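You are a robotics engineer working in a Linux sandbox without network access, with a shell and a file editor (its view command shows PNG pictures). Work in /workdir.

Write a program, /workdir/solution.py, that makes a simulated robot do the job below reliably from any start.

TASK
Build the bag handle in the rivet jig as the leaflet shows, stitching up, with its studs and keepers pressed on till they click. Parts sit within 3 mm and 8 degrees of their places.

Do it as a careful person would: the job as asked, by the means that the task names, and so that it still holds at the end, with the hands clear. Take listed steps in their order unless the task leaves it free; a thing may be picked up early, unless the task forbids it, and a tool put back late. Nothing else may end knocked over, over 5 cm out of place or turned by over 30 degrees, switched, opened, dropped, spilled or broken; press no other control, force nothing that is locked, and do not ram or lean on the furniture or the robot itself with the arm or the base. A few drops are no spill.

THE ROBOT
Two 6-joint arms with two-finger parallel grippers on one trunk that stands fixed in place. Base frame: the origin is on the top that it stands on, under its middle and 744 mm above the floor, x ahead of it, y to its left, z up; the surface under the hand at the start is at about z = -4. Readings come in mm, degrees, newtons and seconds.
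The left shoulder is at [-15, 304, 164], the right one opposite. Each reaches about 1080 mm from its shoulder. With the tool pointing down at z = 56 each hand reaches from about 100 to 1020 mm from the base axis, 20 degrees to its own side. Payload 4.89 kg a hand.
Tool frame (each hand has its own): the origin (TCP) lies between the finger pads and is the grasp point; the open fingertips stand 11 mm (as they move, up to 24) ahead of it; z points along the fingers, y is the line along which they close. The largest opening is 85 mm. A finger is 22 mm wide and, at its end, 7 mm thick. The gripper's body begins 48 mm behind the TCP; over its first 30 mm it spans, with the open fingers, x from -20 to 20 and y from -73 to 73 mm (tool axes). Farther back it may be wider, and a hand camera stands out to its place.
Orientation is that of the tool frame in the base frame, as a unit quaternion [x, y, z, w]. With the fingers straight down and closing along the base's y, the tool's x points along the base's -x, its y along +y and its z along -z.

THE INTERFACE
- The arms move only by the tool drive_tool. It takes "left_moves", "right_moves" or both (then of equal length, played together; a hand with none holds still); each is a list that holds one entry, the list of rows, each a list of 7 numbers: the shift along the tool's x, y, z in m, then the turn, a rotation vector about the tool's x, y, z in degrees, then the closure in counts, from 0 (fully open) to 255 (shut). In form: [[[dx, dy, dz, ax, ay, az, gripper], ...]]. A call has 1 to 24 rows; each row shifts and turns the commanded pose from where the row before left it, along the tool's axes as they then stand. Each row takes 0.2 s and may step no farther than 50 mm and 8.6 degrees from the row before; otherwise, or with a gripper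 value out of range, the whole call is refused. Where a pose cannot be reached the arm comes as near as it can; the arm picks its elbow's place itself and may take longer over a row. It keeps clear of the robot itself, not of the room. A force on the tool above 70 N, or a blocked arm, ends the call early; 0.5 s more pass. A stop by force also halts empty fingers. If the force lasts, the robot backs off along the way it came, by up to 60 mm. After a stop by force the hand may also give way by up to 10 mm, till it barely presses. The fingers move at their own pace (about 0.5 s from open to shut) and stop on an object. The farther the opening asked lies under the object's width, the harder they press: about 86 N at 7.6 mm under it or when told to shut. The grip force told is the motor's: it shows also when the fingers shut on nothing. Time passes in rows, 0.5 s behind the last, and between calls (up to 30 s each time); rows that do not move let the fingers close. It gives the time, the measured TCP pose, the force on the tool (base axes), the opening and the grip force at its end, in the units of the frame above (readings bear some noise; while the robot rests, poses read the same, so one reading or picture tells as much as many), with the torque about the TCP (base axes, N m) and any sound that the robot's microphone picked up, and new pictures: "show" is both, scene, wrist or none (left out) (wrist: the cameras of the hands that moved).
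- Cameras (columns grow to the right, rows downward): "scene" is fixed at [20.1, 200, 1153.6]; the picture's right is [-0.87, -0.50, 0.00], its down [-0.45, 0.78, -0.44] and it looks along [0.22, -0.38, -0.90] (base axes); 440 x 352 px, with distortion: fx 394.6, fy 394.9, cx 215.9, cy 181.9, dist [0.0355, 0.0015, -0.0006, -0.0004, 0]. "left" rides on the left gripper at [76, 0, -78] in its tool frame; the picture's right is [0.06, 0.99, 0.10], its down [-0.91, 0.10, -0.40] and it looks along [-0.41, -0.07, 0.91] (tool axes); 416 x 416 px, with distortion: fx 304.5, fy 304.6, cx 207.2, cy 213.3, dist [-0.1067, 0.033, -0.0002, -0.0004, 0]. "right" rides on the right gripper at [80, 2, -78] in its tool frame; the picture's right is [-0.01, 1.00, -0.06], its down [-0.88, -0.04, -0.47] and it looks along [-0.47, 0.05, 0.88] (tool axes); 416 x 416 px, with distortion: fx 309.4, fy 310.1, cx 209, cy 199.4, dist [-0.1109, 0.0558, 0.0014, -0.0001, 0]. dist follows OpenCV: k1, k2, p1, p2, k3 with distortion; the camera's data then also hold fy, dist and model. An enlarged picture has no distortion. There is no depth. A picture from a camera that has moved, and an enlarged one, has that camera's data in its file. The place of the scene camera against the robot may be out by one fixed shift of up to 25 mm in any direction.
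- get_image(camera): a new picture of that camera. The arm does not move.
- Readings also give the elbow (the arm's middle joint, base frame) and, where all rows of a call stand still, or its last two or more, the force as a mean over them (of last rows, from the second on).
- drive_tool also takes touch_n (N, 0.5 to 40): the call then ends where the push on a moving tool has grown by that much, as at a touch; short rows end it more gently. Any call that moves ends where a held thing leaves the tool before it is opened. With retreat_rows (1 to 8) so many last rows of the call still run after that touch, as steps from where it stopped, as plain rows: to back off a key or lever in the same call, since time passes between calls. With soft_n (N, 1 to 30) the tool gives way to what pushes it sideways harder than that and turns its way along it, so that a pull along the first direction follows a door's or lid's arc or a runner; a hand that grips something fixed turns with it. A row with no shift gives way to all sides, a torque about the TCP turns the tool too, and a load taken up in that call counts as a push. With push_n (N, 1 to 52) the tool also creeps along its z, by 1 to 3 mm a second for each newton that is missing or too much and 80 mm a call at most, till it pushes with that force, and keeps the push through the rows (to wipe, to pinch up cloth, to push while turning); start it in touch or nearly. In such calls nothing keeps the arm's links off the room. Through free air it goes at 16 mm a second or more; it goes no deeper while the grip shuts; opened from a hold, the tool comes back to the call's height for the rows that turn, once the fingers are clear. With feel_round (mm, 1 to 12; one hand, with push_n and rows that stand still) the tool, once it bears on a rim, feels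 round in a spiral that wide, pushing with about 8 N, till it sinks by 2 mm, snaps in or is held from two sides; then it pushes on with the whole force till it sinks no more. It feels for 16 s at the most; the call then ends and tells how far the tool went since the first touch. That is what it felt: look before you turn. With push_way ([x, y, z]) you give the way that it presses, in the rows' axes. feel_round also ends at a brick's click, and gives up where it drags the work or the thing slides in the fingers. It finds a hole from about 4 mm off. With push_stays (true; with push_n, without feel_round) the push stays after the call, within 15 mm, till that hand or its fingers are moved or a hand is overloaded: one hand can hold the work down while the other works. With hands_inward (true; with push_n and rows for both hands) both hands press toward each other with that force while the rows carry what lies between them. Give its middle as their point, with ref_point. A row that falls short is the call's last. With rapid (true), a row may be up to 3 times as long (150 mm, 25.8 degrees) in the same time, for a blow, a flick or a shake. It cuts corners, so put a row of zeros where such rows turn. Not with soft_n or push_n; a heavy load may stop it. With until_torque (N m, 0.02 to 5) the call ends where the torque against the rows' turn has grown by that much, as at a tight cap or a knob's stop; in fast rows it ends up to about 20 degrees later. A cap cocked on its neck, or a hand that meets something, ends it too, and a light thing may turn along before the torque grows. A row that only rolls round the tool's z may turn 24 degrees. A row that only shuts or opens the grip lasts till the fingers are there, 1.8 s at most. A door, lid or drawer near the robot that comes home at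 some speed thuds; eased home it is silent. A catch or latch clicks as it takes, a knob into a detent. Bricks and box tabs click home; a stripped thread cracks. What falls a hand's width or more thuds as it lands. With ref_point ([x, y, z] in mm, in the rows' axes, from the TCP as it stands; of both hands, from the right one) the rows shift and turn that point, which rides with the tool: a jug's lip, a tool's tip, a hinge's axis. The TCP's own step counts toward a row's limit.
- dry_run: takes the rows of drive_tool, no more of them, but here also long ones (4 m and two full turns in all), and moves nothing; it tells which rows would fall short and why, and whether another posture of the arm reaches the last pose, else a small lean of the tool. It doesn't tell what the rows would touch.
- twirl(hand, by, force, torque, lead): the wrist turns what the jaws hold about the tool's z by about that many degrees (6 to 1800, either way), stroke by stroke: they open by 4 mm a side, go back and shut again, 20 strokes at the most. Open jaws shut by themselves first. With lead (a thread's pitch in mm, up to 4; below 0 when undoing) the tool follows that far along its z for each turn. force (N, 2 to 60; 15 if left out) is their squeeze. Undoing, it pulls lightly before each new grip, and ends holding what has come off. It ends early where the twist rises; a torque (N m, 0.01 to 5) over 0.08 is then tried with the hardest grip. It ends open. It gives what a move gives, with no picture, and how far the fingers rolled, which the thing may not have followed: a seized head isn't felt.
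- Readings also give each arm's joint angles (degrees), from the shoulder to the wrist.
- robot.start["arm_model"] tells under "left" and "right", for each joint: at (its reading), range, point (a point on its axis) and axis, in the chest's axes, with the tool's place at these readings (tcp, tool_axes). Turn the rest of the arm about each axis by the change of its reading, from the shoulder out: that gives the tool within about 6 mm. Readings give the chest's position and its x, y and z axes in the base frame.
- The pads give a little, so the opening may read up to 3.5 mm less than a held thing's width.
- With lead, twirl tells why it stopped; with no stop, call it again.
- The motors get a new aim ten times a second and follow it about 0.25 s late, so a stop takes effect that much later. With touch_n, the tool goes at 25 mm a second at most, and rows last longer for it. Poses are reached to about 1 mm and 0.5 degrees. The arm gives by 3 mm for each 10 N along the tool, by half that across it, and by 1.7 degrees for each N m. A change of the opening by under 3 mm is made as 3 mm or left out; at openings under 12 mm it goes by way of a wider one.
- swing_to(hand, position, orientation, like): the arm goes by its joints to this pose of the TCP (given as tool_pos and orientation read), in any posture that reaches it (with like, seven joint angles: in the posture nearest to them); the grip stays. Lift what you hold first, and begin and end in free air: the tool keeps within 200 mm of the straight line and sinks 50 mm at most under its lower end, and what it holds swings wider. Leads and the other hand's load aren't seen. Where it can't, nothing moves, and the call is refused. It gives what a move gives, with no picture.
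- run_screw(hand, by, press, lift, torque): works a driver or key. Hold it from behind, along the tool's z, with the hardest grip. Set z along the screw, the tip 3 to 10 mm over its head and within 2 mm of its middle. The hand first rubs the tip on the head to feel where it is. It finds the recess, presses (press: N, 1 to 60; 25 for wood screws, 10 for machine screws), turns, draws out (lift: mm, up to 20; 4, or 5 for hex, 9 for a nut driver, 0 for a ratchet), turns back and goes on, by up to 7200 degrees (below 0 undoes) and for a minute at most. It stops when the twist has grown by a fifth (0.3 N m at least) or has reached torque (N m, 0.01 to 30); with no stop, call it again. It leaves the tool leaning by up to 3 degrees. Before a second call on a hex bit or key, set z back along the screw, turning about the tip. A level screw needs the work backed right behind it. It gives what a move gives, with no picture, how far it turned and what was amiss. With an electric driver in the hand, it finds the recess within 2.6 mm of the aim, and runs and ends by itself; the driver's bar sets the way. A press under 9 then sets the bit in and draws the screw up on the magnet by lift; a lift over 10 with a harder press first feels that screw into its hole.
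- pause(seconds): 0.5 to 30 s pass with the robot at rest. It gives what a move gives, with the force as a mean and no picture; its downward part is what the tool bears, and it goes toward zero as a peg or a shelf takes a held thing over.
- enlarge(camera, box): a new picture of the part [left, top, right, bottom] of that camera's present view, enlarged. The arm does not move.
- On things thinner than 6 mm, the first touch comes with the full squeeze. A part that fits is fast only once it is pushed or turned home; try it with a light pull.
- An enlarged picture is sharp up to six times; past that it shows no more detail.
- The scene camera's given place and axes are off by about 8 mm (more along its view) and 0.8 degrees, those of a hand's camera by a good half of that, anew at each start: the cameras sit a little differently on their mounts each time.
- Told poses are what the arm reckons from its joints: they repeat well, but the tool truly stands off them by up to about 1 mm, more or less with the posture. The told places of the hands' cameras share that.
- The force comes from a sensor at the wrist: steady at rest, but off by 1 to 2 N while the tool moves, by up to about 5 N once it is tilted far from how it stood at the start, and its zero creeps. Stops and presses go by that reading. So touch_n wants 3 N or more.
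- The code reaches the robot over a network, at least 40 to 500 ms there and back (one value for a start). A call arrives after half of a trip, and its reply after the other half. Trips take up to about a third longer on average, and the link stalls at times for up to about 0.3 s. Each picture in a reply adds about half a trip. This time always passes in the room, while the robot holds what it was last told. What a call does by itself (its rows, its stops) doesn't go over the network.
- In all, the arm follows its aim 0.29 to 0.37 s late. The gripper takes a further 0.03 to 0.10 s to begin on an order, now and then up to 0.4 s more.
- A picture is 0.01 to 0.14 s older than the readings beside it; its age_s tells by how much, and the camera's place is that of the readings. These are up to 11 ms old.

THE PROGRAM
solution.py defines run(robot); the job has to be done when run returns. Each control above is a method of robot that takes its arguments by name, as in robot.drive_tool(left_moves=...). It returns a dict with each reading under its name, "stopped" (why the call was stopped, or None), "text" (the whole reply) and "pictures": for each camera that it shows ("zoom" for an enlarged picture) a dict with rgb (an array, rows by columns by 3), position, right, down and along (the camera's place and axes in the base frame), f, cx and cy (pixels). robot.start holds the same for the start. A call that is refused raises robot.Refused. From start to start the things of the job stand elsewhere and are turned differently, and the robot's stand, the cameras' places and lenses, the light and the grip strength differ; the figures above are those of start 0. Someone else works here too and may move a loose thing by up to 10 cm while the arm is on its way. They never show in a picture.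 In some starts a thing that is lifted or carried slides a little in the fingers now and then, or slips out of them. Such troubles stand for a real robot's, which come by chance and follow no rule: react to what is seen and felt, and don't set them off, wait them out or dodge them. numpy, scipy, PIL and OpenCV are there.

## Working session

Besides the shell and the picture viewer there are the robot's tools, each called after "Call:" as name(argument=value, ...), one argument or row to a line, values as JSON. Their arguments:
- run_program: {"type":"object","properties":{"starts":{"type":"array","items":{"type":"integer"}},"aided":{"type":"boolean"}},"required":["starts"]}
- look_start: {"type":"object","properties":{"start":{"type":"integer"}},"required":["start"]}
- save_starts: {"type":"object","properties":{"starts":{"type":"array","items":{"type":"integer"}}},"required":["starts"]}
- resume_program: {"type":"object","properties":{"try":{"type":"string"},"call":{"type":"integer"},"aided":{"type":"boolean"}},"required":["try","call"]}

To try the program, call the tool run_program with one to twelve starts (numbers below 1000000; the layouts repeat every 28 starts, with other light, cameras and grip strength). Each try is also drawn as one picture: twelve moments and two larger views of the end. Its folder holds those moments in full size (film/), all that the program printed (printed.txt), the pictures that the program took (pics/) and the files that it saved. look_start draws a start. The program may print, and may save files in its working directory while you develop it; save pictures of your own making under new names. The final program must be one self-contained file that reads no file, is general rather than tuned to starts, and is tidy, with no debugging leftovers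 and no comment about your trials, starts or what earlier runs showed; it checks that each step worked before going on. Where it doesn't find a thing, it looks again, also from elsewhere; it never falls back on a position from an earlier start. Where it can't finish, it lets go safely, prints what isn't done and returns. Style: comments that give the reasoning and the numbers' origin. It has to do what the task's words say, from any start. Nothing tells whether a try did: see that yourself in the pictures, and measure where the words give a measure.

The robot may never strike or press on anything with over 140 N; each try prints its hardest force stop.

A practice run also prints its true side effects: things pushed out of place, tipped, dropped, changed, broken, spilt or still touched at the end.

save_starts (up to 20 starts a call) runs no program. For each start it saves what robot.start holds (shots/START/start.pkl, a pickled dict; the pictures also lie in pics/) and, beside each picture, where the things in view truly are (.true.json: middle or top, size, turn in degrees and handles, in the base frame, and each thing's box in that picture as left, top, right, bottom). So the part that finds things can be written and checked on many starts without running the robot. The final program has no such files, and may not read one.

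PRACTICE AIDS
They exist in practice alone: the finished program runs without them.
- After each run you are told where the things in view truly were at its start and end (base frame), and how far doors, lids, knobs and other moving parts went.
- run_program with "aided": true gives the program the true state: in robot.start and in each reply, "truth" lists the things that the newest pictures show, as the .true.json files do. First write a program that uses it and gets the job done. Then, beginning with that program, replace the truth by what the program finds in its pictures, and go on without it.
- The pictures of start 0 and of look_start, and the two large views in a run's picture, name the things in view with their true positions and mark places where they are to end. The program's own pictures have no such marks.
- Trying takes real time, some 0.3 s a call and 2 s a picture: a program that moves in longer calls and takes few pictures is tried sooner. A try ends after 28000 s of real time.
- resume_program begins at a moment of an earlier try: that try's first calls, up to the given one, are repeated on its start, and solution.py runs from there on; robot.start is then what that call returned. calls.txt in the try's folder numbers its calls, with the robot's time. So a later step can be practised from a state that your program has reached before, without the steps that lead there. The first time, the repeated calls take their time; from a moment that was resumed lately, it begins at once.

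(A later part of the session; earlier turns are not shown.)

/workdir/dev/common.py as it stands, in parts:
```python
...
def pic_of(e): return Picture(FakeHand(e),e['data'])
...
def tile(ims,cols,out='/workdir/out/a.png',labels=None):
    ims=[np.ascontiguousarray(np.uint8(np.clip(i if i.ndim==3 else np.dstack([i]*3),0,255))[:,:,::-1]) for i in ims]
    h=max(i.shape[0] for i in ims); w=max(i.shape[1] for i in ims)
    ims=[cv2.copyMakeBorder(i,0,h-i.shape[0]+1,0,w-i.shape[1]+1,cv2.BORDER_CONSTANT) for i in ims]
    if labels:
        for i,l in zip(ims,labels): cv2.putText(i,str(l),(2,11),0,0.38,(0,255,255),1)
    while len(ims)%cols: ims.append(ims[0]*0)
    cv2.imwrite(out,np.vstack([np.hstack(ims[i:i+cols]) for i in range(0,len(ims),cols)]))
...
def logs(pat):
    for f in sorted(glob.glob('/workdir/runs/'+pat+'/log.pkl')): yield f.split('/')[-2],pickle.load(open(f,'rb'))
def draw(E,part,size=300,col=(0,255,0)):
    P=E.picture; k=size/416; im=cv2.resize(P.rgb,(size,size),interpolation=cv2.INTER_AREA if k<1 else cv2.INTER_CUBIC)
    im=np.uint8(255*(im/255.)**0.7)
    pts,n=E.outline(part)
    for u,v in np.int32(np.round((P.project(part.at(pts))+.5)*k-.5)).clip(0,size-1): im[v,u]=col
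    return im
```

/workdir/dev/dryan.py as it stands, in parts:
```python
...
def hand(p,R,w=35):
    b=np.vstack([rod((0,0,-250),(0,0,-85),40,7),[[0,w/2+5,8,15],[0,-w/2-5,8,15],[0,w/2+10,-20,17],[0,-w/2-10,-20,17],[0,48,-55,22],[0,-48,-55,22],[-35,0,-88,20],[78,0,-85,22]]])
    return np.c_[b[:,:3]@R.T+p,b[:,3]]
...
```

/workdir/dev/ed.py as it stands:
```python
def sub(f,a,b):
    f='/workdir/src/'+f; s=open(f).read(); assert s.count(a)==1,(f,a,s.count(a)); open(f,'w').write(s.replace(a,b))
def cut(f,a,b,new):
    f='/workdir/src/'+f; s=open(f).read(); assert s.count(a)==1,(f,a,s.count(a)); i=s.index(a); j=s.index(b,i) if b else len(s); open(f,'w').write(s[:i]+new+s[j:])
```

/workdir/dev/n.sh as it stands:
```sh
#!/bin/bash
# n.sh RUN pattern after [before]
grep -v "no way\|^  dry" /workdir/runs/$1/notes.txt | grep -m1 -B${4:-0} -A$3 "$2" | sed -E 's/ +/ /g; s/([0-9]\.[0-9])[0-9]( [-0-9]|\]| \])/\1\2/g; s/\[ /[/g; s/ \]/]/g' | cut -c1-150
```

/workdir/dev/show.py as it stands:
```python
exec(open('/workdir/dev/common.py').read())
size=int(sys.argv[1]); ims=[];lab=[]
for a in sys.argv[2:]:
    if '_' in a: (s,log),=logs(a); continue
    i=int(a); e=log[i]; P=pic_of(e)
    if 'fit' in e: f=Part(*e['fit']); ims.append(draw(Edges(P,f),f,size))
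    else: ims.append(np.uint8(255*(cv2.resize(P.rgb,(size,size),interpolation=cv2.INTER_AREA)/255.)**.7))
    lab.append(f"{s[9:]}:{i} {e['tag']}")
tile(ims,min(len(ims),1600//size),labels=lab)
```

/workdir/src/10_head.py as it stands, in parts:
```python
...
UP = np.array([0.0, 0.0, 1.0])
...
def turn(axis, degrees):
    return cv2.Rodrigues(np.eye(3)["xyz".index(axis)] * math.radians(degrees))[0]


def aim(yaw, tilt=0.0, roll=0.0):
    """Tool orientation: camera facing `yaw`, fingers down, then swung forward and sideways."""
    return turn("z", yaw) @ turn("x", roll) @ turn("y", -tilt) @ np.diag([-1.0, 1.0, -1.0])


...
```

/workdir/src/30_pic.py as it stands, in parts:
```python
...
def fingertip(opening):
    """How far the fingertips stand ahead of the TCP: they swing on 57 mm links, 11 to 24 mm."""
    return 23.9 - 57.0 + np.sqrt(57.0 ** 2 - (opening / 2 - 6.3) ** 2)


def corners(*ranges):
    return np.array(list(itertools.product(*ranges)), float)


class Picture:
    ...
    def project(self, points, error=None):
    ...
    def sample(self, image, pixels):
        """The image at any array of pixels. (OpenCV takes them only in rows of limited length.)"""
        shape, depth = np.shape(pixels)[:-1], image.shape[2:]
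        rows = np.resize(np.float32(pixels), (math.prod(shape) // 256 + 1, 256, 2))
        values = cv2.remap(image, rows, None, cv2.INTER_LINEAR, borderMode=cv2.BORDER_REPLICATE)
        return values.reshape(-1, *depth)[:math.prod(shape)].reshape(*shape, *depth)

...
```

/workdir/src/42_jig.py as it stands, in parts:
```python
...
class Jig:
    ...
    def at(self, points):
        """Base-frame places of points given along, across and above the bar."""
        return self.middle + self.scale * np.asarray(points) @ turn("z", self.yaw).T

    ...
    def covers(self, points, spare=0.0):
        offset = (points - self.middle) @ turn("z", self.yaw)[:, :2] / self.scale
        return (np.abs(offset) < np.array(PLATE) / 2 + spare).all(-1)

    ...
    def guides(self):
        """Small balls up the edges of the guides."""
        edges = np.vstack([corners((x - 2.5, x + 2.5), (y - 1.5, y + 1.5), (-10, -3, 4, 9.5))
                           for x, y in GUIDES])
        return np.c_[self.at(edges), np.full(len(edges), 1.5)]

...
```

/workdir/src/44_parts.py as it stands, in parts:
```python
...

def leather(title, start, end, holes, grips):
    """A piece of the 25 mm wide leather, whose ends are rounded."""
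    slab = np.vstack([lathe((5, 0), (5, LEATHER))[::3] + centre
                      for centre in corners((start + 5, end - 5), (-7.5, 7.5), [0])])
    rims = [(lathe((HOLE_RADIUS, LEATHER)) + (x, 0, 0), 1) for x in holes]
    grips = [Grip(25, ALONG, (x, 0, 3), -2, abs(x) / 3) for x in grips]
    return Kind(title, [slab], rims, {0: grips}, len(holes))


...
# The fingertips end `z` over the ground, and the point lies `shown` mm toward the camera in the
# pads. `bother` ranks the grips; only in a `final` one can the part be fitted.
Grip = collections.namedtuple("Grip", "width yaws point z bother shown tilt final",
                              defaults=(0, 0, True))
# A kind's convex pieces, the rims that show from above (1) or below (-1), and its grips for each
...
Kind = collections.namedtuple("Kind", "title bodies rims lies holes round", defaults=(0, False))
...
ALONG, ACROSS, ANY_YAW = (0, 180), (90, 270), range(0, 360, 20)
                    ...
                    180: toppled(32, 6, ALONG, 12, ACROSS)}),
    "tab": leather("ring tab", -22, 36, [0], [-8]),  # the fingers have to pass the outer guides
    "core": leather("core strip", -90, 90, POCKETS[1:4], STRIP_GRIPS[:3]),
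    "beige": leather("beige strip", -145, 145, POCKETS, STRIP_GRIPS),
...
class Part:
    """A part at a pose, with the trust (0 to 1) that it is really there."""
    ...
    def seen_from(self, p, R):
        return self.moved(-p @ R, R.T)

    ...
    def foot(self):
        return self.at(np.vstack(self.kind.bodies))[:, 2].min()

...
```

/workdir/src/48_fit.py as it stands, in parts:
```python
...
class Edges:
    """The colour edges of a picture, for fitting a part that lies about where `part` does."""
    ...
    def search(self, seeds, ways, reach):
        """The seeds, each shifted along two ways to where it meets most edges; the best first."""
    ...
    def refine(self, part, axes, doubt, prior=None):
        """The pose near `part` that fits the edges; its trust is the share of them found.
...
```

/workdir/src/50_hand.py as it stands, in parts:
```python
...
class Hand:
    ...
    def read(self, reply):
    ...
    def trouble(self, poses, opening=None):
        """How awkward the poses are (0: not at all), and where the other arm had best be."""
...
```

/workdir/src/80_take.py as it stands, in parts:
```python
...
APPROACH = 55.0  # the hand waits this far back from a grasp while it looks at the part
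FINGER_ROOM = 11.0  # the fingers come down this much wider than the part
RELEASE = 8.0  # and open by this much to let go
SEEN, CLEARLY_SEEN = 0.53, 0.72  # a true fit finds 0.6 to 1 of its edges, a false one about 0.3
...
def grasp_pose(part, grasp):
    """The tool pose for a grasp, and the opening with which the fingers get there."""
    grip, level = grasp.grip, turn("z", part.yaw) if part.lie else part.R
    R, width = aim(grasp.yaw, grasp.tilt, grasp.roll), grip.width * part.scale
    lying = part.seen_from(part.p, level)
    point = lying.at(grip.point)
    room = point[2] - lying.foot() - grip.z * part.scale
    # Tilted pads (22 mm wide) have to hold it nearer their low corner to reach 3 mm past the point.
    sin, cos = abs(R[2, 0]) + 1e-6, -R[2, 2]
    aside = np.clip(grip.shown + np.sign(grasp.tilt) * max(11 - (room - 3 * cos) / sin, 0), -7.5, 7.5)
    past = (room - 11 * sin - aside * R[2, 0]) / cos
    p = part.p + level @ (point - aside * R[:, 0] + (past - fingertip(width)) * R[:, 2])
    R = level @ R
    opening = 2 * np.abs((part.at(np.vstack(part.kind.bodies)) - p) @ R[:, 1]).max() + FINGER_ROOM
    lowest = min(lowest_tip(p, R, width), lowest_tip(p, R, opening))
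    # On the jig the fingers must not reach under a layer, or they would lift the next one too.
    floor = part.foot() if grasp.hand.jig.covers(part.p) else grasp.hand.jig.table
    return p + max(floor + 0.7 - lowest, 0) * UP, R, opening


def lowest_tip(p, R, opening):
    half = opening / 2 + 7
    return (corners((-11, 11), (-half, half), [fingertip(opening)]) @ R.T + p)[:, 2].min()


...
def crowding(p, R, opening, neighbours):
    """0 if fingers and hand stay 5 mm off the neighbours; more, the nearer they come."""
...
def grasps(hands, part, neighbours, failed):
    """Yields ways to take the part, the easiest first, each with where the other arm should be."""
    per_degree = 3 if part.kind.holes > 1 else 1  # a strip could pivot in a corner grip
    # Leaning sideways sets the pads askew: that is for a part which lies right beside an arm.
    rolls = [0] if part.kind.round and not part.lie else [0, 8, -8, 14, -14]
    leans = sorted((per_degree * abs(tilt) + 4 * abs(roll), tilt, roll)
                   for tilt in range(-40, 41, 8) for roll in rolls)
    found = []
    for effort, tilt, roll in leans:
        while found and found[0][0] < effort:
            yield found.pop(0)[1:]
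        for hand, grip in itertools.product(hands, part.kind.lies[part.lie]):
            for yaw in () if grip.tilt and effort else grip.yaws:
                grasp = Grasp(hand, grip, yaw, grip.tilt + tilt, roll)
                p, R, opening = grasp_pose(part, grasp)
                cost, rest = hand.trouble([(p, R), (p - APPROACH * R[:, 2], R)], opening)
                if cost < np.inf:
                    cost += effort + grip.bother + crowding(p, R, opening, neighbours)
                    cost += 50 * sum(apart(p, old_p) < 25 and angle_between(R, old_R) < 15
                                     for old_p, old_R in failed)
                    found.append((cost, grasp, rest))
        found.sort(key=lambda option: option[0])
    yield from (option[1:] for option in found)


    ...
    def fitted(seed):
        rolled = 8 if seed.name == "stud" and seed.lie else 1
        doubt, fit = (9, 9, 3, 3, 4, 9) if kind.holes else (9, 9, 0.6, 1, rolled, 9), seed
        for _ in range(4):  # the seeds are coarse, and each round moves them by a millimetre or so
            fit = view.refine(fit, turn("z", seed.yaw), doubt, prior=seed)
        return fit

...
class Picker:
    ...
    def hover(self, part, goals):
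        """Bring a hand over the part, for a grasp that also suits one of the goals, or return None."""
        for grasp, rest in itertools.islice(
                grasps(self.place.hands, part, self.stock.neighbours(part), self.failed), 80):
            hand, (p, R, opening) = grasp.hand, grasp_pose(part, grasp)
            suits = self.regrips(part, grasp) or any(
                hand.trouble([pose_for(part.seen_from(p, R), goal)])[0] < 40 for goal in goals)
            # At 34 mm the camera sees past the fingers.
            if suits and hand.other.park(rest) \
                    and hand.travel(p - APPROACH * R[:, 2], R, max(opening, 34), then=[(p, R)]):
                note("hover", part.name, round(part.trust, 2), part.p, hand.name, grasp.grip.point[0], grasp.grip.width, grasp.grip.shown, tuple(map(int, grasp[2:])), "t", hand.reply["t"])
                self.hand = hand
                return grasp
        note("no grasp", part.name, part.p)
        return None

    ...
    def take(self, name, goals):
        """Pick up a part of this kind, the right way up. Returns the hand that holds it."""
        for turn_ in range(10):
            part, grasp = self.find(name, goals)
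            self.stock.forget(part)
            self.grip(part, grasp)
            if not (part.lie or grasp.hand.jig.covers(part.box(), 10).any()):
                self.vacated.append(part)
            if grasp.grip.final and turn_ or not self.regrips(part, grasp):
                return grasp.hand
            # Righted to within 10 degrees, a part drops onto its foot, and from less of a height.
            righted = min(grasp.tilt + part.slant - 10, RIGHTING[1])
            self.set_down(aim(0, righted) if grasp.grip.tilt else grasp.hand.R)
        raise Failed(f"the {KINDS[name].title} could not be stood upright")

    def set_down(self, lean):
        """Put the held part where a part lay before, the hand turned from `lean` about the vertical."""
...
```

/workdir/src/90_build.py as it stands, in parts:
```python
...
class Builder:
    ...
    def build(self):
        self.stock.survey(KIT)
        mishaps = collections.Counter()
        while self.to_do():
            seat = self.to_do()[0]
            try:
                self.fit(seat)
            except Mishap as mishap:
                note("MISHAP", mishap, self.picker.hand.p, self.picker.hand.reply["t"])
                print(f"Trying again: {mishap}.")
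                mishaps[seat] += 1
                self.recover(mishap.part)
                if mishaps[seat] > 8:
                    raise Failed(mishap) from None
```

Call:
run_program(
  starts=[14,22,23,24,25,26],
)

```text
start 14: the program ran to its end; ended at 1015 s after 542 calls; force stops 0; side effects: none; picture: runs/034_start14/film.png
truly, at the start (base frame, mm): stitched black top strip middle [272.0, 288.0, 16.0], turned -180.0 degrees; red core strip middle [273.0, 406.0, 16.0], turned 12.0 degrees; beige lining strip middle [272.0, 344.0, 16.0], turned -175.0 degrees; brown ring tab middle [401.0, -244.0, 17.0], turned -70.0 degrees; brown ring tab middle [456.0, -223.0, 17.0], turned -70.0 degrees; brass rivet post middle [268.0, -375.0, 7.0], turned -141.0 degrees; brass rivet post middle [426.0, 23.0, 7.0], turned 106.0 degrees; brass rivet post middle [319.0, -293.0, 7.0], turned 151.0 degrees; brass rivet post middle [389.0, -330.0, 7.0], turned -142.0 degrees; brass rivet post middle [547.0, -166.0, 7.0], turned -160.0 degrees; brass keeper middle [225.0, -326.0, 3.0], turned 70.0 degrees; brass keeper middle [382.0, -83.0, 3.0], turned -124.0 degrees; silver dome stud middle [360.0, 39.0, 4.0], turned -109.0 degrees; silver dome stud middle [357.0, -480.0, 4.0], turned -89.0 degrees; silver dome stud middle [434.0, 80.0, 4.0], turned -13.0 degrees; silver dome stud middle [340.0, 15.0, 4.0], turned -127.0 degrees
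truly, at the end (base frame, mm): stitched black top strip middle [274.0, 2.0, 22.0], turned 104.0 degrees; red core strip middle [275.0, 1.0, 26.0], turned -76.0 degrees; beige lining strip middle [275.0, 0.0, 29.0], turned 104.0 degrees; brown ring tab middle [238.0, 146.0, 26.0], turned 104.0 degrees; brown ring tab middle [310.0, -141.0, 26.0], turned -76.0 degrees; brass keeper middle [253.0, 90.0, 28.0], turned 104.0 degrees; brass keeper middle [297.0, -89.0, 28.0], turned -76.0 degrees; silver dome stud middle [305.0, -122.0, 38.0], turned -99.0 degrees; silver dome stud middle [289.0, -55.0, 38.0], turned 1.0 degrees; silver dome stud middle [244.0, 124.0, 38.0], turned 133.0 degrees; silver dome stud middle [261.0, 58.0, 38.0], turned -10.0 degrees; silver dome stud middle [275.0, 1.0, 38.0], turned -111.0 degrees; leather rest middle [271.0, 343.0, 5.0], turned -90.0 degrees; tab rest middle [427.0, -231.0, 6.0], turned -70.0 degrees
Trying again: the rivet post is not seen in its seat.
built 1005

start 22: the program ran to its end; ended at 773 s after 510 calls; force stops 0; side effects: none; picture: runs/034_start22/film.png
truly, at the start (base frame, mm): stitched black top strip middle [235.0, 198.0, 17.0], turned 9.0 degrees; red core strip middle [224.0, 316.0, 17.0], turned -161.0 degrees; beige lining strip middle [226.0, 252.0, 17.0], turned 11.0 degrees; brown ring tab middle [367.0, -497.0, 18.0], turned -41.0 degrees; brown ring tab middle [413.0, -459.0, 18.0], turned -32.0 degrees; brass rivet post middle [488.0, -325.0, 8.0], turned 33.0 degrees; brass rivet post middle [469.0, -145.0, 8.0], turned 136.0 degrees; brass rivet post middle [504.0, -180.0, 8.0], turned -140.0 degrees; brass keeper middle [555.0, -381.0, 4.0], turned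 -165.0 degrees; silver dome stud middle [430.0, -183.0, 5.0], turned 47.0 degrees; silver dome stud middle [479.0, -587.0, 5.0], turned 45.0 degrees; silver dome stud middle [261.0, -241.0, 5.0], turned -167.0 degrees; tab rest middle [386.0, -472.0, 7.0], turned -41.0 degrees; leaflet middle [655.0, -68.0, 141.0], turned -75.0 degrees
truly, at the end (base frame, mm): stitched black top strip middle [318.0, -135.0, 22.0], turned -79.0 degrees; beige lining strip middle [317.0, -134.0, 28.0], turned -79.0 degrees; brown ring tab middle [343.0, -270.0, 25.0], turned -79.0 degrees; brown ring tab middle [293.0, 1.0, 25.0], turned 101.0 degrees; brass rivet post middle [339.0, -251.0, 26.0], turned -130.0 degrees; brass rivet post middle [318.0, -135.0, 26.0], turned -163.0 degrees; brass rivet post middle [308.0, -82.0, 26.0], turned 113.0 degrees; brass keeper middle [333.0, -219.0, 27.0], turned -79.0 degrees; brass keeper middle [301.0, -50.0, 27.0], turned -79.0 degrees; silver dome stud middle [318.0, -135.0, 37.0], turned 48.0 degrees; silver dome stud middle [339.0, -251.0, 37.0], turned 72.0 degrees; silver dome stud middle [296.0, -19.0, 37.0], turned 47.0 degrees; silver dome stud middle [328.0, -188.0, 37.0], turned 12.0 degrees; silver dome stud middle [308.0, -82.0, 37.0], turned -140.0 degrees; tab rest middle [384.0, -475.0, 7.0], turned -41.0 degrees; leather rest middle [226.0, 257.0, 7.0], turned -84.0 degrees
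built 528

start 23: the program ran to its end; ended at 687 s after 477 calls; force stops 0; side effects: none; picture: runs/034_start23/film.png
truly, at the start (base frame, mm): stitched black top strip middle [311.0, 398.0, 12.0], turned -147.0 degrees; red core strip middle [285.0, 447.0, 12.0], turned 37.0 degrees; beige lining strip middle [343.0, 343.0, 12.0], turned 27.0 degrees; brown ring tab middle [218.0, -302.0, 10.0], turned -71.0 degrees; brown ring tab middle [272.0, -287.0, 11.0], turned -86.0 degrees; brass rivet post middle [399.0, 1.0, 0.0], turned -68.0 degrees; brass rivet post middle [416.0, -342.0, 0.0], turned -95.0 degrees; brass keeper middle [510.0, -380.0, -4.0], turned -111.0 degrees; brass keeper middle [458.0, -230.0, -4.0], turned 123.0 degrees; silver dome stud middle [407.0, -74.0, -3.0], turned 118.0 degrees; silver dome stud middle [328.0, -311.0, -3.0], turned 31.0 degrees; leaflet middle [634.0, 25.0, 123.0], turned -90.0 degrees; tab rest middle [241.0, -286.0, 0.0], turned -86.0 degrees
truly, at the end (base frame, mm): stitched black top strip middle [267.0, 26.0, 13.0], turned 91.0 degrees; red core strip middle [267.0, 27.0, 17.0], turned 91.0 degrees; beige lining strip middle [268.0, 26.0, 20.0], turned -89.0 degrees; brass keeper middle [266.0, 109.0, 19.0], turned 91.0 degrees; silver dome stud middle [267.0, 78.0, 28.0], turned 132.0 degrees; silver dome stud middle [268.0, 27.0, 28.0], turned 87.0 degrees; leather rest middle [315.0, 396.0, 1.0], turned -63.0 degrees; tab rest middle [241.0, -286.0, 0.0], turned -86.0 degrees
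built 677

start 24: the program ran to its end; ended at 878 s after 489 calls; force stops 0; side effects: none; picture: runs/034_start24/film.png
truly, at the start (base frame, mm): stitched black top strip middle [333.0, 507.0, 16.0], turned -174.0 degrees; red core strip middle [333.0, 576.0, 16.0], turned 22.0 degrees; beige lining strip middle [336.0, 446.0, 16.0], turned 12.0 degrees; brown ring tab middle [275.0, -224.0, 17.0], turned -31.0 degrees; brown ring tab middle [321.0, -185.0, 17.0], turned -49.0 degrees; brass rivet post middle [533.0, -207.0, 7.0], turned 129.0 degrees; brass keeper middle [373.0, 52.0, 3.0], turned 109.0 degrees; brass keeper middle [314.0, 282.0, 3.0], turned 144.0 degrees; silver dome stud middle [338.0, -340.0, 4.0], turned 17.0 degrees; silver dome stud middle [366.0, 217.0, 4.0], turned 135.0 degrees; silver dome stud middle [351.0, 101.0, 4.0], turned -151.0 degrees; silver dome stud middle [126.0, 181.0, 4.0], turned 122.0 degrees; silver dome stud middle [402.0, -168.0, 4.0], turned 178.0 degrees; leaflet middle [583.0, 199.0, 140.0], turned -79.0 degrees
truly, at the end (base frame, mm): stitched black top strip middle [250.0, 133.0, 22.0], turned 99.0 degrees; red core strip middle [250.0, 133.0, 25.0], turned -81.0 degrees; beige lining strip middle [250.0, 132.0, 29.0], turned -81.0 degrees; brown ring tab middle [274.0, -11.0, 25.0], turned -81.0 degrees; brown ring tab middle [228.0, 277.0, 25.0], turned 99.0 degrees; brass keeper middle [265.0, 42.0, 28.0], turned 99.0 degrees; brass keeper middle [236.0, 222.0, 28.0], turned 99.0 degrees; silver dome stud middle [231.0, 256.0, 38.0], turned 177.0 degrees; silver dome stud middle [260.0, 77.0, 38.0], turned 93.0 degrees; silver dome stud middle [251.0, 133.0, 38.0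], turned -164.0 degrees; silver dome stud middle [270.0, 10.0, 38.0], turned -148.0 degrees; silver dome stud middle [242.0, 189.0, 38.0], turned -104.0 degrees; leather rest middle [334.0, 511.0, 6.0], turned -91.0 degrees; leaflet middle [583.0, 199.0, 140.0], turned -79.0 degrees; tab rest middle [293.0, -206.0, 6.0], turned -48.0 degrees
built 865

start 25: the program ran to its end; ended at 777 s after 513 calls; force stops 0; side effects: none; picture: runs/034_start25/film.png
truly, at the start (base frame, mm): stitched black top strip middle [541.0, 396.0, 18.0], turned -12.0 degrees; red core strip middle [537.0, 455.0, 18.0], turned -10.0 degrees; beige lining strip middle [541.0, 338.0, 18.0], turned -8.0 degrees; brown ring tab middle [305.0, -165.0, 17.0], turned -95.0 degrees; brown ring tab middle [366.0, -168.0, 17.0], turned -97.0 degrees; brass rivet post middle [189.0, 67.0, 8.0], turned 22.0 degrees; brass rivet post middle [490.0, -5.0, 8.0], turned -82.0 degrees; brass rivet post middle [363.0, -40.0, 8.0], turned 69.0 degrees; brass rivet post middle [225.0, 197.0, 8.0], turned 59.0 degrees; brass keeper middle [465.0, 93.0, 4.0], turned 69.0 degrees; brass keeper middle [350.0, -326.0, 4.0], turned 144.0 degrees; silver dome stud middle [263.0, 210.0, 5.0], turned -135.0 degrees; silver dome stud middle [344.0, -277.0, 5.0], turned -64.0 degrees; silver dome stud middle [79.0, -143.0, 5.0], turned -131.0 degrees; silver dome stud middle [117.0, -36.0, 5.0], turned 157.0 degrees; silver dome stud middle [195.0, -257.0, 5.0], turned -171.0 degrees
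truly, at the end (base frame, mm): stitched black top strip middle [316.0, 148.0, 23.0], turned -98.0 degrees; red core strip middle [316.0, 149.0, 27.0], turned -98.0 degrees; beige lining strip middle [316.0, 149.0, 31.0], turned 82.0 degrees; brown ring tab middle [294.0, -2.0, 27.0], turned -98.0 degrees; brown ring tab middle [338.0, 298.0, 27.0], turned 81.0 degrees; brass keeper middle [302.0, 55.0, 29.0], turned 82.0 degrees; brass keeper middle [330.0, 243.0, 29.0], turned -98.0 degrees; silver dome stud middle [296.0, 20.0, 40.0], turned -134.0 degrees; silver dome stud middle [324.0, 207.0, 40.0], turned 2.0 degrees; silver dome stud middle [335.0, 277.0, 40.0], turned -50.0 degrees; silver dome stud middle [307.0, 89.0, 40.0], turned 98.0 degrees; silver dome stud middle [315.0, 148.0, 40.0], turned -145.0 degrees; leather rest middle [540.0, 394.0, 7.0], turned -92.0 degrees; tab rest middle [337.0, -152.0, 6.0], turned -90.0 degrees
built 738

start 26: the program ran to its end; ended at 944 s after 595 calls; force stops 0; side effects: none; picture: runs/034_start26/film.png
truly, at the start (base frame, mm): beige lining strip middle [288.0, 278.0, 18.0], turned 160.0 degrees; red core strip middle [310.0, 332.0, 18.0], turned -33.0 degrees; stitched black top strip middle [262.0, 236.0, 18.0], turned 164.0 degrees; brown ring tab middle [208.0, -316.0, 18.0], turned -85.0 degrees; brown ring tab middle [267.0, -311.0, 18.0], turned -85.0 degrees; brass keeper middle [158.0, -358.0, 3.0], turned -73.0 degrees; brass keeper middle [49.0, -212.0, 3.0], turned -12.0 degrees; silver dome stud middle [265.0, 101.0, 4.0], turned 110.0 degrees; silver dome stud middle [82.0, -316.0, 4.0], turned 86.0 degrees; leaflet middle [543.0, -94.0, 135.0], turned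 -89.0 degrees
truly, at the end (base frame, mm): beige lining strip middle [182.0, -18.0, 21.0], turned 87.0 degrees; red core strip middle [182.0, -19.0, 24.0], turned -94.0 degrees; stitched black top strip middle [262.0, 236.0, 18.0], turned 164.0 degrees; brown ring tab middle [208.0, -316.0, 18.0], turned -85.0 degrees; brown ring tab middle [222.0, -206.0, 2.0], turned -94.0 degrees; brass rivet post middle [181.0, -19.0, 26.0], turned -20.0 degrees; brass rivet post middle [179.0, -72.0, 26.0], turned -163.0 degrees; brass rivet post middle [185.0, 36.0, 26.0], turned -58.0 degrees; brass rivet post middle [189.0, 98.0, 26.0], turned -134.0 degrees; brass rivet post middle [174.0, -135.0, 26.0], turned -21.0 degrees; brass keeper middle [158.0, -358.0, 3.0], turned -73.0 degrees; silver dome stud middle [265.0, 101.0, 4.0], turned 110.0 degrees; silver dome stud middle [308.0, -93.0, 4.0], turned 15.0 degrees; silver dome stud middle [82.0, -316.0, 4.0], turned 86.0 degrees; silver dome stud middle [304.0, -412.0, 4.0], turned 22.0 degrees; silver dome stud middle [274.0, -78.0, 4.0], turned 41.0 degrees
Trying again: the rivet post slipped out of the fingers.
Trying again: the rivet post slipped out of the fingers.
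Trying again: the ring tab slipped out of the fingers.
Trying again: the ring tab was not gripped as planned.
Trying again: the ring tab was not gripped as planned.
Trying again: the ring tab was not gripped as planned.
Trying again: the ring tab was not gripped as planned.
Trying again: the ring tab could not be got between the fingers.
Trying again: the ring tab could not be got between the fingers.
Trying again: the ring tab could not be got between the fingers.
Trying again: the ring tab could not be got between the fingers.
FAILED the ring tab could not be got between the fingers ['tab', 'tab', 'black', 'stud', 'stud', 'stud', 'stud', 'stud', 'keeper', 'keeper']
```

```bash
cd /workdir && dev/n.sh 034_start26 "ring tab slipped" 50 8
```

```text
 >> 699.2 stopped in row 13 (left hand): touch
PLACE core [0.2 -0.6 0.2] [-0.6 0.6 0.9]
check 83 core [-0.6 -0.3 0.13] turn 0.4 0.45 trust 0.86
hover tab 0.95 [261.8 -286.4 16.3] right -8 25 0 (0, 0, 0) t 706.7
inspect 84 tab [264.7 -290.6 16.6] [2.9 -4.1 0.33] yaw -3.54 slant 0.0 trust 0.8 0.87 
 grip [-0.6 0.2 0.1] w 0.3 18.8 [-0.4 -0.3 0.9] [-8.0 0.46 21.7]
held 85 [-8.6 0.07 22.] [-0.5 0.14 0.2] [0.0 -0.0 -0.5] trust 0.8 0.84 w 24.8
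 >> 724.5 heard: thud | stopped in row 8 (right hand): the held thing left the tool
MISHAP the ring tab slipped out of the fingers [214.5 -168.7 84.6] 724.5
view 86 right [104.2 -170.3 180.5] 1092 t 735.5
view 87 right [202.1 -129.2 226.4] 1037 t 745.2
hover tab 1.0 [214.5 -177.3 16.3] right -8 25 0 (0, 0, 0) t 748.2
inspect 88 tab [231.9 -186.9 -2.3] [17.3 -9.6 -18.7] yaw 1.6 slant 7.74 trust 0.3 0.94 stray
hover tab 0.94 [231.9 -186.9 -2.3] right -8 25 0 (0, 0, -14) t 751.6
inspect 89 tab [231.0 -187.8 -2.9] [-0.8 -0.8 -0.6] yaw 1.17 slant 7.74 trust 0.9 0.92 stray
 grip [-0.1 0.1 0.35] w -3.4 0.0 [-0.6 -0.3 3.9] [-6.4 3.76 32.7]
MISHAP the ring tab was not gripped as planned [235.1 -176.9 28.6] 758.2
view 90 right [168.4 -137.6 178.1] 1094 t 769.2
view 91 right [294.1 -137.3 204.4] 1046 t 772.1
hover tab 1.0 [231.0 -187.5 -1.6] right -8 25 0 (180, 0, 14) t 777.1
inspect 92 tab [224.2 -185.9 -3.0] [-6.8 1.5 -1.4] yaw 0.88 slant 2.01 trust 0.6 0.76 stray
 grip [0.5 0.33 0.6] w -2.9 0.2 [0.2 0.7 6.4] [7.7 -2.6 31.8]
MISHAP the ring tab was not gripped as planned [229.1 -176.9 28.2] 783.6
view 93 right [206.8 -141.7 201.9] 1074 t 788.7
view 94 right [135.2 -229.0 213.3] 1044 t 791.9
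hover tab 1.0 [224.2 -185.9 -1.6] right -8 25 0 (180, -16, 8) t 796.1
inspect 95 tab [224.0 -186.3 -1.2] [-0.2 -0.3 0.33] yaw -2.39 slant 0.0 trust 0.8 0.87 stray
 grip [-0.6 0.25 2.1] w -2.9 1.9 [-3.3 -0.7 8.2] [1.6 -2.0 32.2]
MISHAP the ring tab was not gripped as planned [226.2 -175.9 29.3] 802.7
view 96 right [110.5 -203.8 192.4] 1087 t 809.0
view 97 right [170.5 -213.6 239.1] 1019 t 811.5
hover tab 1.0 [224.0 -186.3 -1.2] right -8 25 0 (180, 16, 8) t 816.5
inspect 98 tab [223.7 -187.2 -0.5] [-0.3 -0.9 0.73] yaw -3.49 slant 0.0 trust 0.7 0.71 stray
 grip [0.8 -0.3 1.76] w -3.4 0.3 [2.8 -1.9 8.] [13.0 -0.4 27.1]
MISHAP the ring tab was not gripped as planned [227.8 -182.2 28.9] 822.9
view 99 right [210.2 -232.3 194.2] 1088 t 835.6
view 100 right [212.3 -96.4 239.6] 1034 t 844.0
hover tab 1.0 [223.7 -187.2 -0.5] right -8 25 0 (180, 0, 0) t 847.1
inspect 101 tab [222.4 -187.5 1.05] [-1.3 -0.3 1.59] yaw -0.29 slant 4.37 trust 0.6 0.86 stray
 >> 852.4 stopped in row 4 (right hand): touch
 bumped [0.0 1.12 5.4] [-0.2 -0.6 2.6]
MISHAP the ring tab could not be got between the fingers [223.2 -177. 29.] 852.4
view 102 right [143.9 -168.6 181.5] 1093 t 857.6
view 103 right [250.6 -212.0 238.5] 1037 t 866.4
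hover tab 1.0 [222.4 -187.3 1.56] right -8 25 0 (0, -8, 0) t 871.4
inspect 104 tab [222.5 -186.7 -0.3] [0.0 0.64 -1.8] yaw -0.02 slant 7.79 trust 0.8 0.89 stray
 >> 877.1 stopped in row 4 (right hand): touch
 bumped [0.5 -0.0 5.8] [0.4 -0.5 2.4]
MISHAP the ring tab could not be got between the fingers [223.5 -178.7 28.5] 877.1
view 105 right [209.5 -126.7 193.4] 1084 t 886.7
view 106 right [174.4 -133.2 241.1] 1028 t 888.9
hover tab 1.0 [222.5 -186.4 0.59] left -8 25 0 (0, 16, 0) t 900.6
inspect 107 tab [222.9 -186.2 -0.0] [0.3 0.17 -0.6] yaw -0.06 slant 2.58 trust 0.8 0.93 stray
 >> 906.2 stopped in row 4 (left hand): touch
 bumped [0.1 1.39 5.8] [-0.6 0.2 0.6]
MISHAP the ring tab could not be got between the fingers [223.5 -173.9 31.] 906.2
view 108 left [303.5 -115.7 201.3] 1085 t 912.9
view 109 left [369.7 -200.7 247.7] 1034 t 916.3
hover tab 1.0 [222.8 -186.2 0.2] left -8 25 0 (0, 40, 0) t 920.6
```

```bash
cd /workdir && dev/n.sh 034_start14 "MISHAP" 18 12
```

```text
 felt [-0.6 0.56 -0.0] [4.2 -2.1 6.6]
check 47 post [0.6 0.02 -0.0] turn 0.8 0.8 trust 0.86
hover post 0.91 [318.7 -291.5 -3.2] right 0 5.8 4 (180, 0, 0) t 358.3
inspect 48 post [318.6 -292.8 -3.2] [-0.1 -1.2 0.03] yaw -0.0 slant 0.0 trust 0.8 0.87 
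 grip [-1.0 -0.9 -0.2] w 0.3 40.8 [0.1 -0.6 0.] [2.8 0.84 27.8]
held 49 [3.0 0.01 27.8] [0.2 0.05 0.0] [0. -0.0 -0.] trust 0.7 0.76 w 6.5
carry post 120.0 yaw -139.89 cost 30.5 30.5
held 50 [2.7 0.23 27.9] [-0.2 0.23 0.0] [0.0 -0.1 -0.] trust 0.8 0.89 w 6.5
PLACE post [0.4 -0.1 0.1] [1.3 -1. 2.5]
 >> 391.7 the right tool went since the first touch: [0.7, -0.4, 0.0] | stopped in row 1 (right hand): it sank and bears again, or is held from two si
 felt [0.9 -0.6 0.] [0. 0.5 0.5]
check 51 post [0.0 -0.0 1.99] turn 48.6 16.38 trust 0.74
MISHAP the rivet post is not seen in its seat [244. 124.1 102.3] 397.2
view 52 right [333.1 79.6 186.0] 1156 t 404.7
view 53 right [250.4 40.6 213.3] 1118 t 409.6
hover post 1.0 [243.5 124.2 16.7] right 0 5.8 4 (240, 0, 0) t 415.0
inspect 54 post [244.3 123.8 16.7] [0.7 -0.3 -0.0] yaw 0.0 slant 0.0 trust 0.7 0.79 stray
 grip [0.0 -0.0 0.03] w 0.3 40.6 [0.4 -0.7 0.] [4.0 0.06 28.0]
held 55 [3.9 0.31 28.1] [-0.1 0.3 0.1] [0.0 -0.1 -0.] trust 0.9 0.92 w 6.5
carry post 120.0 yaw -139.85 cost 26.8 26.85
held 56 [3.9 0.11 28.2] [-0.0 -0.2 0.0] [-0.0 -0.1 -0.] trust 0.9 0.92 w 6.5
PLACE post [0.0 -0.0 -0.4] [0.5 -0.8 2.6]
 >> 451.2 the right tool went since the first touch: [1.2, -0.1, 0.0] | stopped in row 1 (right hand): it sank and bears again, or is held from two si
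 felt [1.3 -0.4 -0.1] [-1.3 0.5 1.2]
check 57 post [-0.1 0.14 0.1] turn 0.1 0.15 trust 0.83
hover black 0.73 [284.3 288.6 14.7] left 0 25 0 (0, 0, 0) t 461.5
inspect 58 black [271.1 287.6 13.0] [-13.2 -0.9 -1.6] yaw -0.01 slant 0.0 trust 0.9 0.95 
 grip [-0.0 -0.2 -0.0] w -0.0 16.0 [1. 0.3 0.1] [-0.1 0.37 21.3]
held 59 [-0.6 -0.0 21.0] [-0.4 -0.0 -0.2] [-0.0 0.19 0.0] trust 0.6 0.8 w 26.4
check 60 post [0.0 -0.2 0.42] turn 0.5 0.57 trust 0.71
check 61 post [0.1 -0.5 0.06] turn 2.8 2.84 trust 0.69
```

```bash
cd /workdir && grep calib runs/034_start26/notes.txt | cut -c1-140; python3 dev/show.py 390 034_start26 87 89 95 104 034_start14 51 54 57
```

```text
calib left 9 27 [ 1.82  0.57  6.03  0.46 -0.44 -0.08] [181.7  -18.48  19.94  86.45   0.98] 0.98 miss 0.14 0.24 r 6.99
calib right 9 27 [ 2.46  5.28  1.6   0.24 -0.17  0.16] [181.08 -18.19  19.86  86.59   0.98] 0.98 miss 0.12 0.19 r 6.98
```

View /workdir/out/a.png

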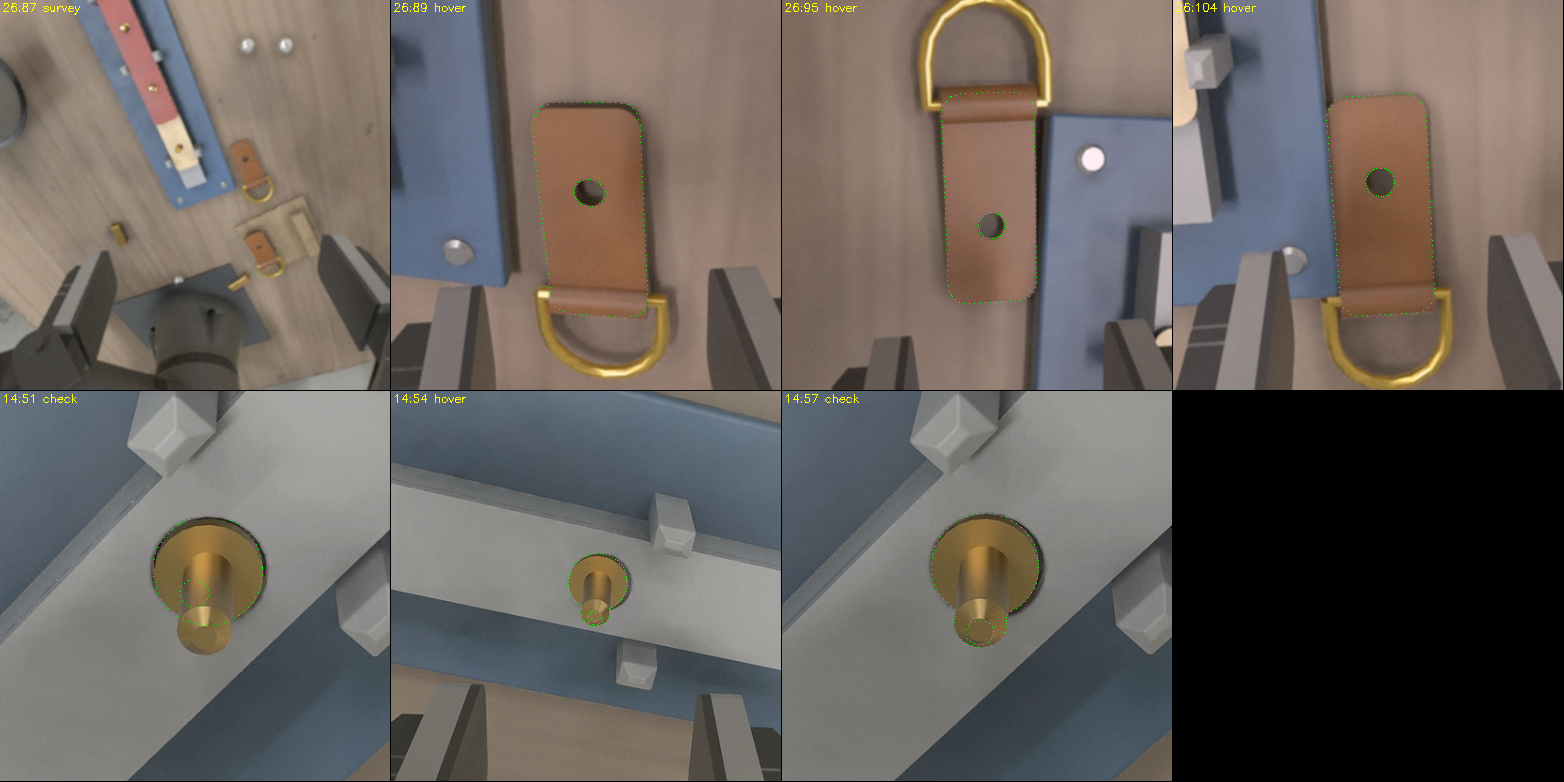

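```bash
cd /workdir && cat > dev/tabv.py <<'E'
exec(open('/workdir/dev/common.py').read())
ims=[]
for run,idx in (('034_start26',[84,104]),('034_start25',None),('034_start24',None)):
    (s,log),=logs(run)
    for i in idx or [i for i,e in enumerate(log) if e['tag']=='hover' and e['part'][0]=='tab'][:1]:
        e=log[i]; f=Part(*e['fit']); P=pic_of(e); k=8
        g=corners(np.arange(-26,68,1/k),np.arange(-22,22,1/k),[2.0]).reshape(94*k,44*k,3)
        im=P.sample(P.rgb,P.project(f.at(g))); im=np.uint8(255*(im/255.)**.7)
        for x in range(-20,68,10): im[(x+26)*k,::3]=(0,255,0)
        for y in range(-20,21,10): im[::3,(y+22)*k]=(0,255,0)
        ims.append(im)
tile(ims,4)
E
python3 dev/tabv.py; grep -h -A14 '"brown ring tab"' shots/0/pics/000_scene.true.json | tr -d ' \n' | cut -c1-500
```

```text
{"time_s":0.0,"things":[{"name":"beigeliningstrip","centre":[420.0,214.0,17.0],"size":[293.0,25.0,4.0],"yaw":50.0,"tilt":0,"foot_top_z":[15.0,18.0],"box":[77,278,149,312]},{"name":"redcorestrip","centre":[346.0,316.0,17.0],"size":[182.0,25.0,4.0],"yaw":-127.0,"tilt":0,"foot_top_z":[15.0,18.0],"box":[89,330,131,357]},{"name":"stitchedblacktopstrip","centre":[384.0,266.0,17.0],"size":[293.0,25.0,4.0],"yaw":-137.0,"tilt":0,"foot_top_z":[15.0,18.0],"box":[81,306,151,332]},{"name":"brownringtab","cen
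```

View /workdir/out/a.png

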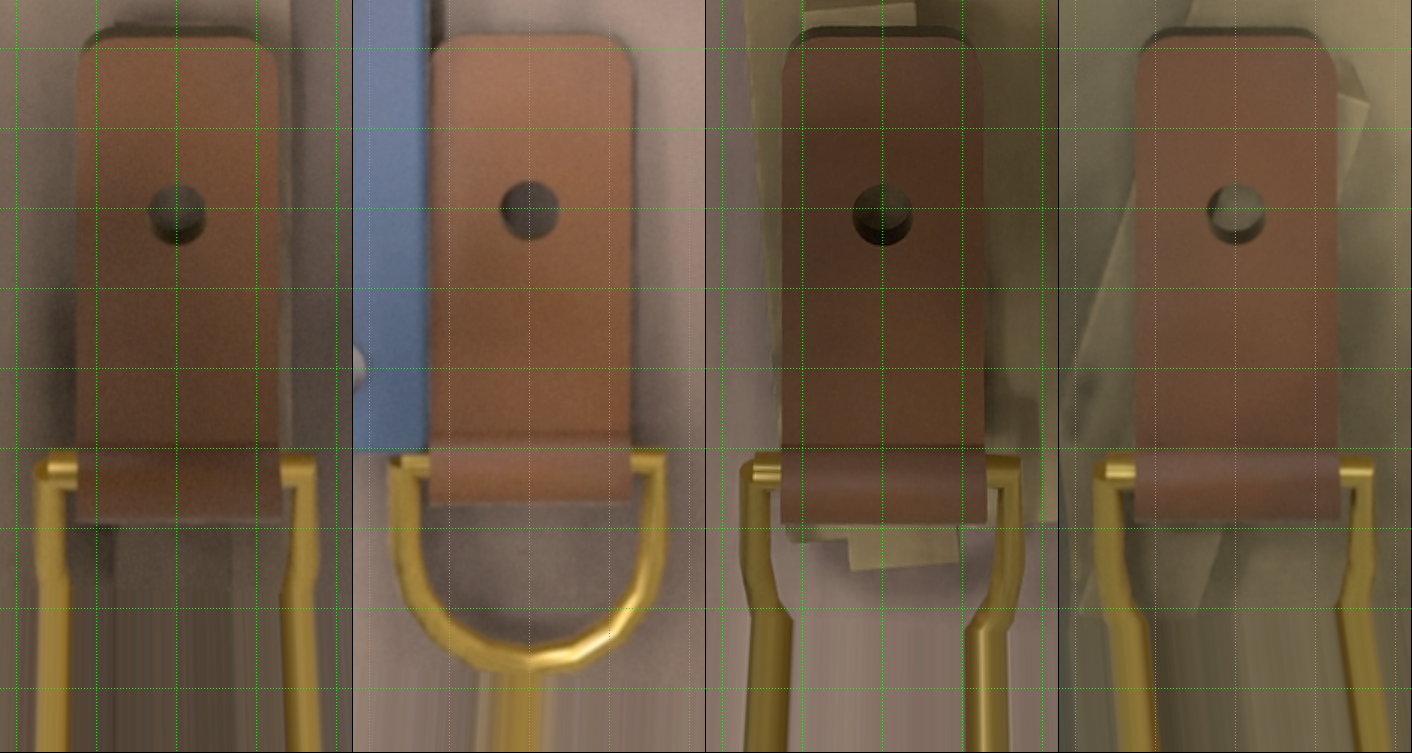

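```bash
cd /workdir && cat > /tmp/e4.py <<'E'
exec(open('/workdir/dev/ed.py').read())
sub('44_parts.py','''def leather(title, start, end, holes, grips):''','''def leather(title, start, end, holes, places, *other_grips):''')
sub('44_parts.py','''for x in grips]
    return Kind(title, [slab], rims, {0: grips}, len(holes))''','''for x in places]
    return Kind(title, [slab], rims, {0: [*grips, *other_grips]}, len(holes))''')
sub('44_parts.py','''# pads. `bother` ranks the grips; only in a `final` one can the part be fitted.
Grip = collections.namedtuple("Grip", "width yaws point z bother shown tilt final",
                              defaults=(0, 0, True))''','''# pads. `bother` ranks the grips; only in a `final` one can the part be fitted. The fingers come
# down `spare` mm wider than the part.
Grip = collections.namedtuple("Grip", "width yaws point z bother shown tilt final spare",
                              defaults=(0, 0, True, 11))''')
sub('44_parts.py','''    "tab": leather("ring tab", -22, 36, [0], [-8]),  # the fingers have to pass the outer guides
''','''    # A tab is held where the fingers pass the outer guides. If it has fallen alongside something,
    # it is first fetched lengthwise, with one finger in its ring.
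    "tab": leather("ring tab", -22, 36, [0], [-8],
                   Grip(59, ACROSS, (7.5, 0, 3), 0.5, 60, final=False, spare=4.5)),
''')
sub('80_take.py','''FINGER_ROOM = 11.0  # the fingers come down this much wider than the part
RELEASE = 8.0  # and open by this much to let go''','''RELEASE = 8.0  # the fingers open by this much to let go''')
cut('80_take.py','''    """The tool pose for a grasp, and the opening''','''def lowest_tip''','''    """A grasp's tool pose, the opening on the way there, and how far both pads pass its point."""
    grip, level = grasp.grip, turn("z", part.yaw) if part.lie else part.R
    R, width = aim(grasp.yaw, grasp.tilt, grasp.roll), grip.width * part.scale
    lying = part.seen_from(part.p, level)
    point = lying.at(grip.point)
    room = point[2] - lying.foot() - grip.z * part.scale
    # Tilted pads (22 mm wide) have to hold it nearer their low corner to reach 3 mm past the point.
    sin, cos = abs(R[2, 0]) + 1e-6, -R[2, 2]
    aside = np.clip(grip.shown + np.sign(grasp.tilt) * max(11 - (room - 3 * cos) / sin, 0), -7.5, 7.5)
    past = (room - 11 * sin - aside * R[2, 0]) / cos
    p = part.p + level @ (point - aside * R[:, 0] + (past - fingertip(width)) * R[:, 2])
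    bite, R = room - width / 2 * abs(R[2, 1]), level @ R
    opening = 2 * np.abs((part.at(np.vstack(part.kind.bodies)) - p) @ R[:, 1]).max() + grip.spare
    # On the jig the fingers must not reach under a layer, or they would lift the next one too.
    floor = part.foot() if grasp.hand.jig.covers(part.p) else grasp.hand.jig.table
    lift = max(floor + 0.7 - min(lowest_tip(p, R, width), lowest_tip(p, R, opening)), 0)
    return p + lift * UP, R, opening, bite - lift


''')
sub('80_take.py','''                p, R, opening = grasp_pose(part, grasp)
                cost, rest = hand.trouble([(p, R), (p - APPROACH * R[:, 2], R)], opening)
                if cost < np.inf:
                    cost += effort + grip.bother + crowding(p, R, opening, neighbours)
''','''                p, R, opening, bite = grasp_pose(part, grasp)
                cost, rest = hand.trouble([(p, R), (p - APPROACH * R[:, 2], R)], opening)
                if cost < np.inf:
                    cost += effort + grip.bother + crowding(p, R, opening, neighbours)
                    cost += 60 * max(1.5 - bite, 0)
''')
sub('80_take.py','''hand, (p, R, opening) = grasp.hand''','''hand, (p, R, opening, _) = grasp.hand''')
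sub('80_take.py','''        p, R, opening = grasp_pose(part, grasp)
        self.failed''','''        p, R, opening, _ = grasp_pose(part, grasp)
        self.failed''')
sub('80_take.py','''            self.set_down(aim(0, righted) if grasp.grip.tilt else grasp.hand.R)
''','''            self.set_down(grasp.hand.held.R.T if part.kind.holes
                          else aim(0, righted) if grasp.grip.tilt else grasp.hand.R)
''')
sub('90_build.py','if mishaps[seat] > 8:','if mishaps[seat] > 11:')
E
python3 /tmp/e4.py; dev/mk.sh dev/main_y.py; cat > /tmp/t.py <<'E'
exec(open('/workdir/dev/common.py').read())
(s,log),=logs('034_start14'); e=log[51]; goal=Part(*e['part']); view=Edges(pic_of(e),goal)
sd=view.search([goal],goal.R.T[:2],(3,3))[0]; print(sd.p-goal.p)
ims=[draw(view,sd,300)]
for seed in (sd,goal):
  for d in ((3,3,.7,3,3,2),(3,3,.7,5,5,2),(3,3,.7,.5,.5,2)):
    f=view.refine(seed,goal.R,d); print(f.p-goal.p,f.slant,f.trust)
  ims.append(draw(view,f,300))
tile(ims,3)
E
python3 /tmp/t.py; grep -n "72[45]\.[0-9] s" runs/034_start26/calls.txt; ls dev/main_k*; cat $(ls -t dev/main_k* | head -1)
```

```text
[ 0.73 -0.44  0.  ]
[ 0.4  -0.25  0.45] 0.5515842425613993 0.6195652173913043
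[ 0.35 -0.24  0.48] 0.6879393511043946 0.6413043478260869
[ 0.51 -0.32  0.36] 0.16515082957025143 0.6129032258064516
[ 0.06 -0.34  0.37] 1.8003860535347191 0.7263157894736842
[ 0.06 -0.37  0.3 ] 1.9321815301341065 0.7157894736842105
[ 0.18 -0.21  0.53] 0.31706270104073236 0.8260869565217391
457:457 724.5 s drive_tool
458:458 725.6 s drive_tool
dev/main_k.py
dev/main_k2.py
dev/main_k3.py
def run(robot):
    global QUIET
    QUIET = True
    robot.start["pictures"] = {n: robot.get_image(camera=n)["pictures"][n] for n in ("left", "right")}
    place = Workplace(robot); h = place.right
    h.camera_error = np.array([3.67, 2.34, -2.57, -0.03, -0.35, -0.05]); h.asked_opening = 29.7
    h.hold(Part("keeper", np.array([0, 0, 26.4]), turn("x", 180), 1.049))
    h.jig = Jig([272.48, -64.21, 19.6, 86.39, 1.049])
    def truth(all=False):
        t = h.call("get_image", camera="right")["truth"]
        t = t["things"] if isinstance(t, dict) else t
        return [(x["name"][:12], np.array(x["centre"]), x.get("turn")) for x in t if "keeper" in x["name"] or all and "stud" in x["name"]]
    print(h.p, truth()); look_in_hand(h); print(NOTES[-1])
    R = aim(bearing(-h.R[:, 0])); along = heading(86.39)
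    p0 = h.jig.at((87.5, 0, 1.5)) + 26.4 * UP
    h.drive([(p0 + 60 * UP, R)], 5, 29.7, rest=1); print(h.p, truth(True))
    p = p0 - 5 * along
    h.drive([(p + 12 * UP, R)], 5, rest=1)
    h.drive([(p - 2 * UP, R)], 1.5, touch_n=5)
    h.squeeze(h.opening - 9)
    print(h.p, h.force, truth())
    for f in (12, 22, 36, 52):
        h.press(f, rows=6, soft_n=1.5)
        print(f, h.p, angle_between(h.R, R), h.force, h.snapped, h.reply["stopped"], truth())
        if h.snapped: break
    let_go(h); h.rise(40); print(truth(True))
```

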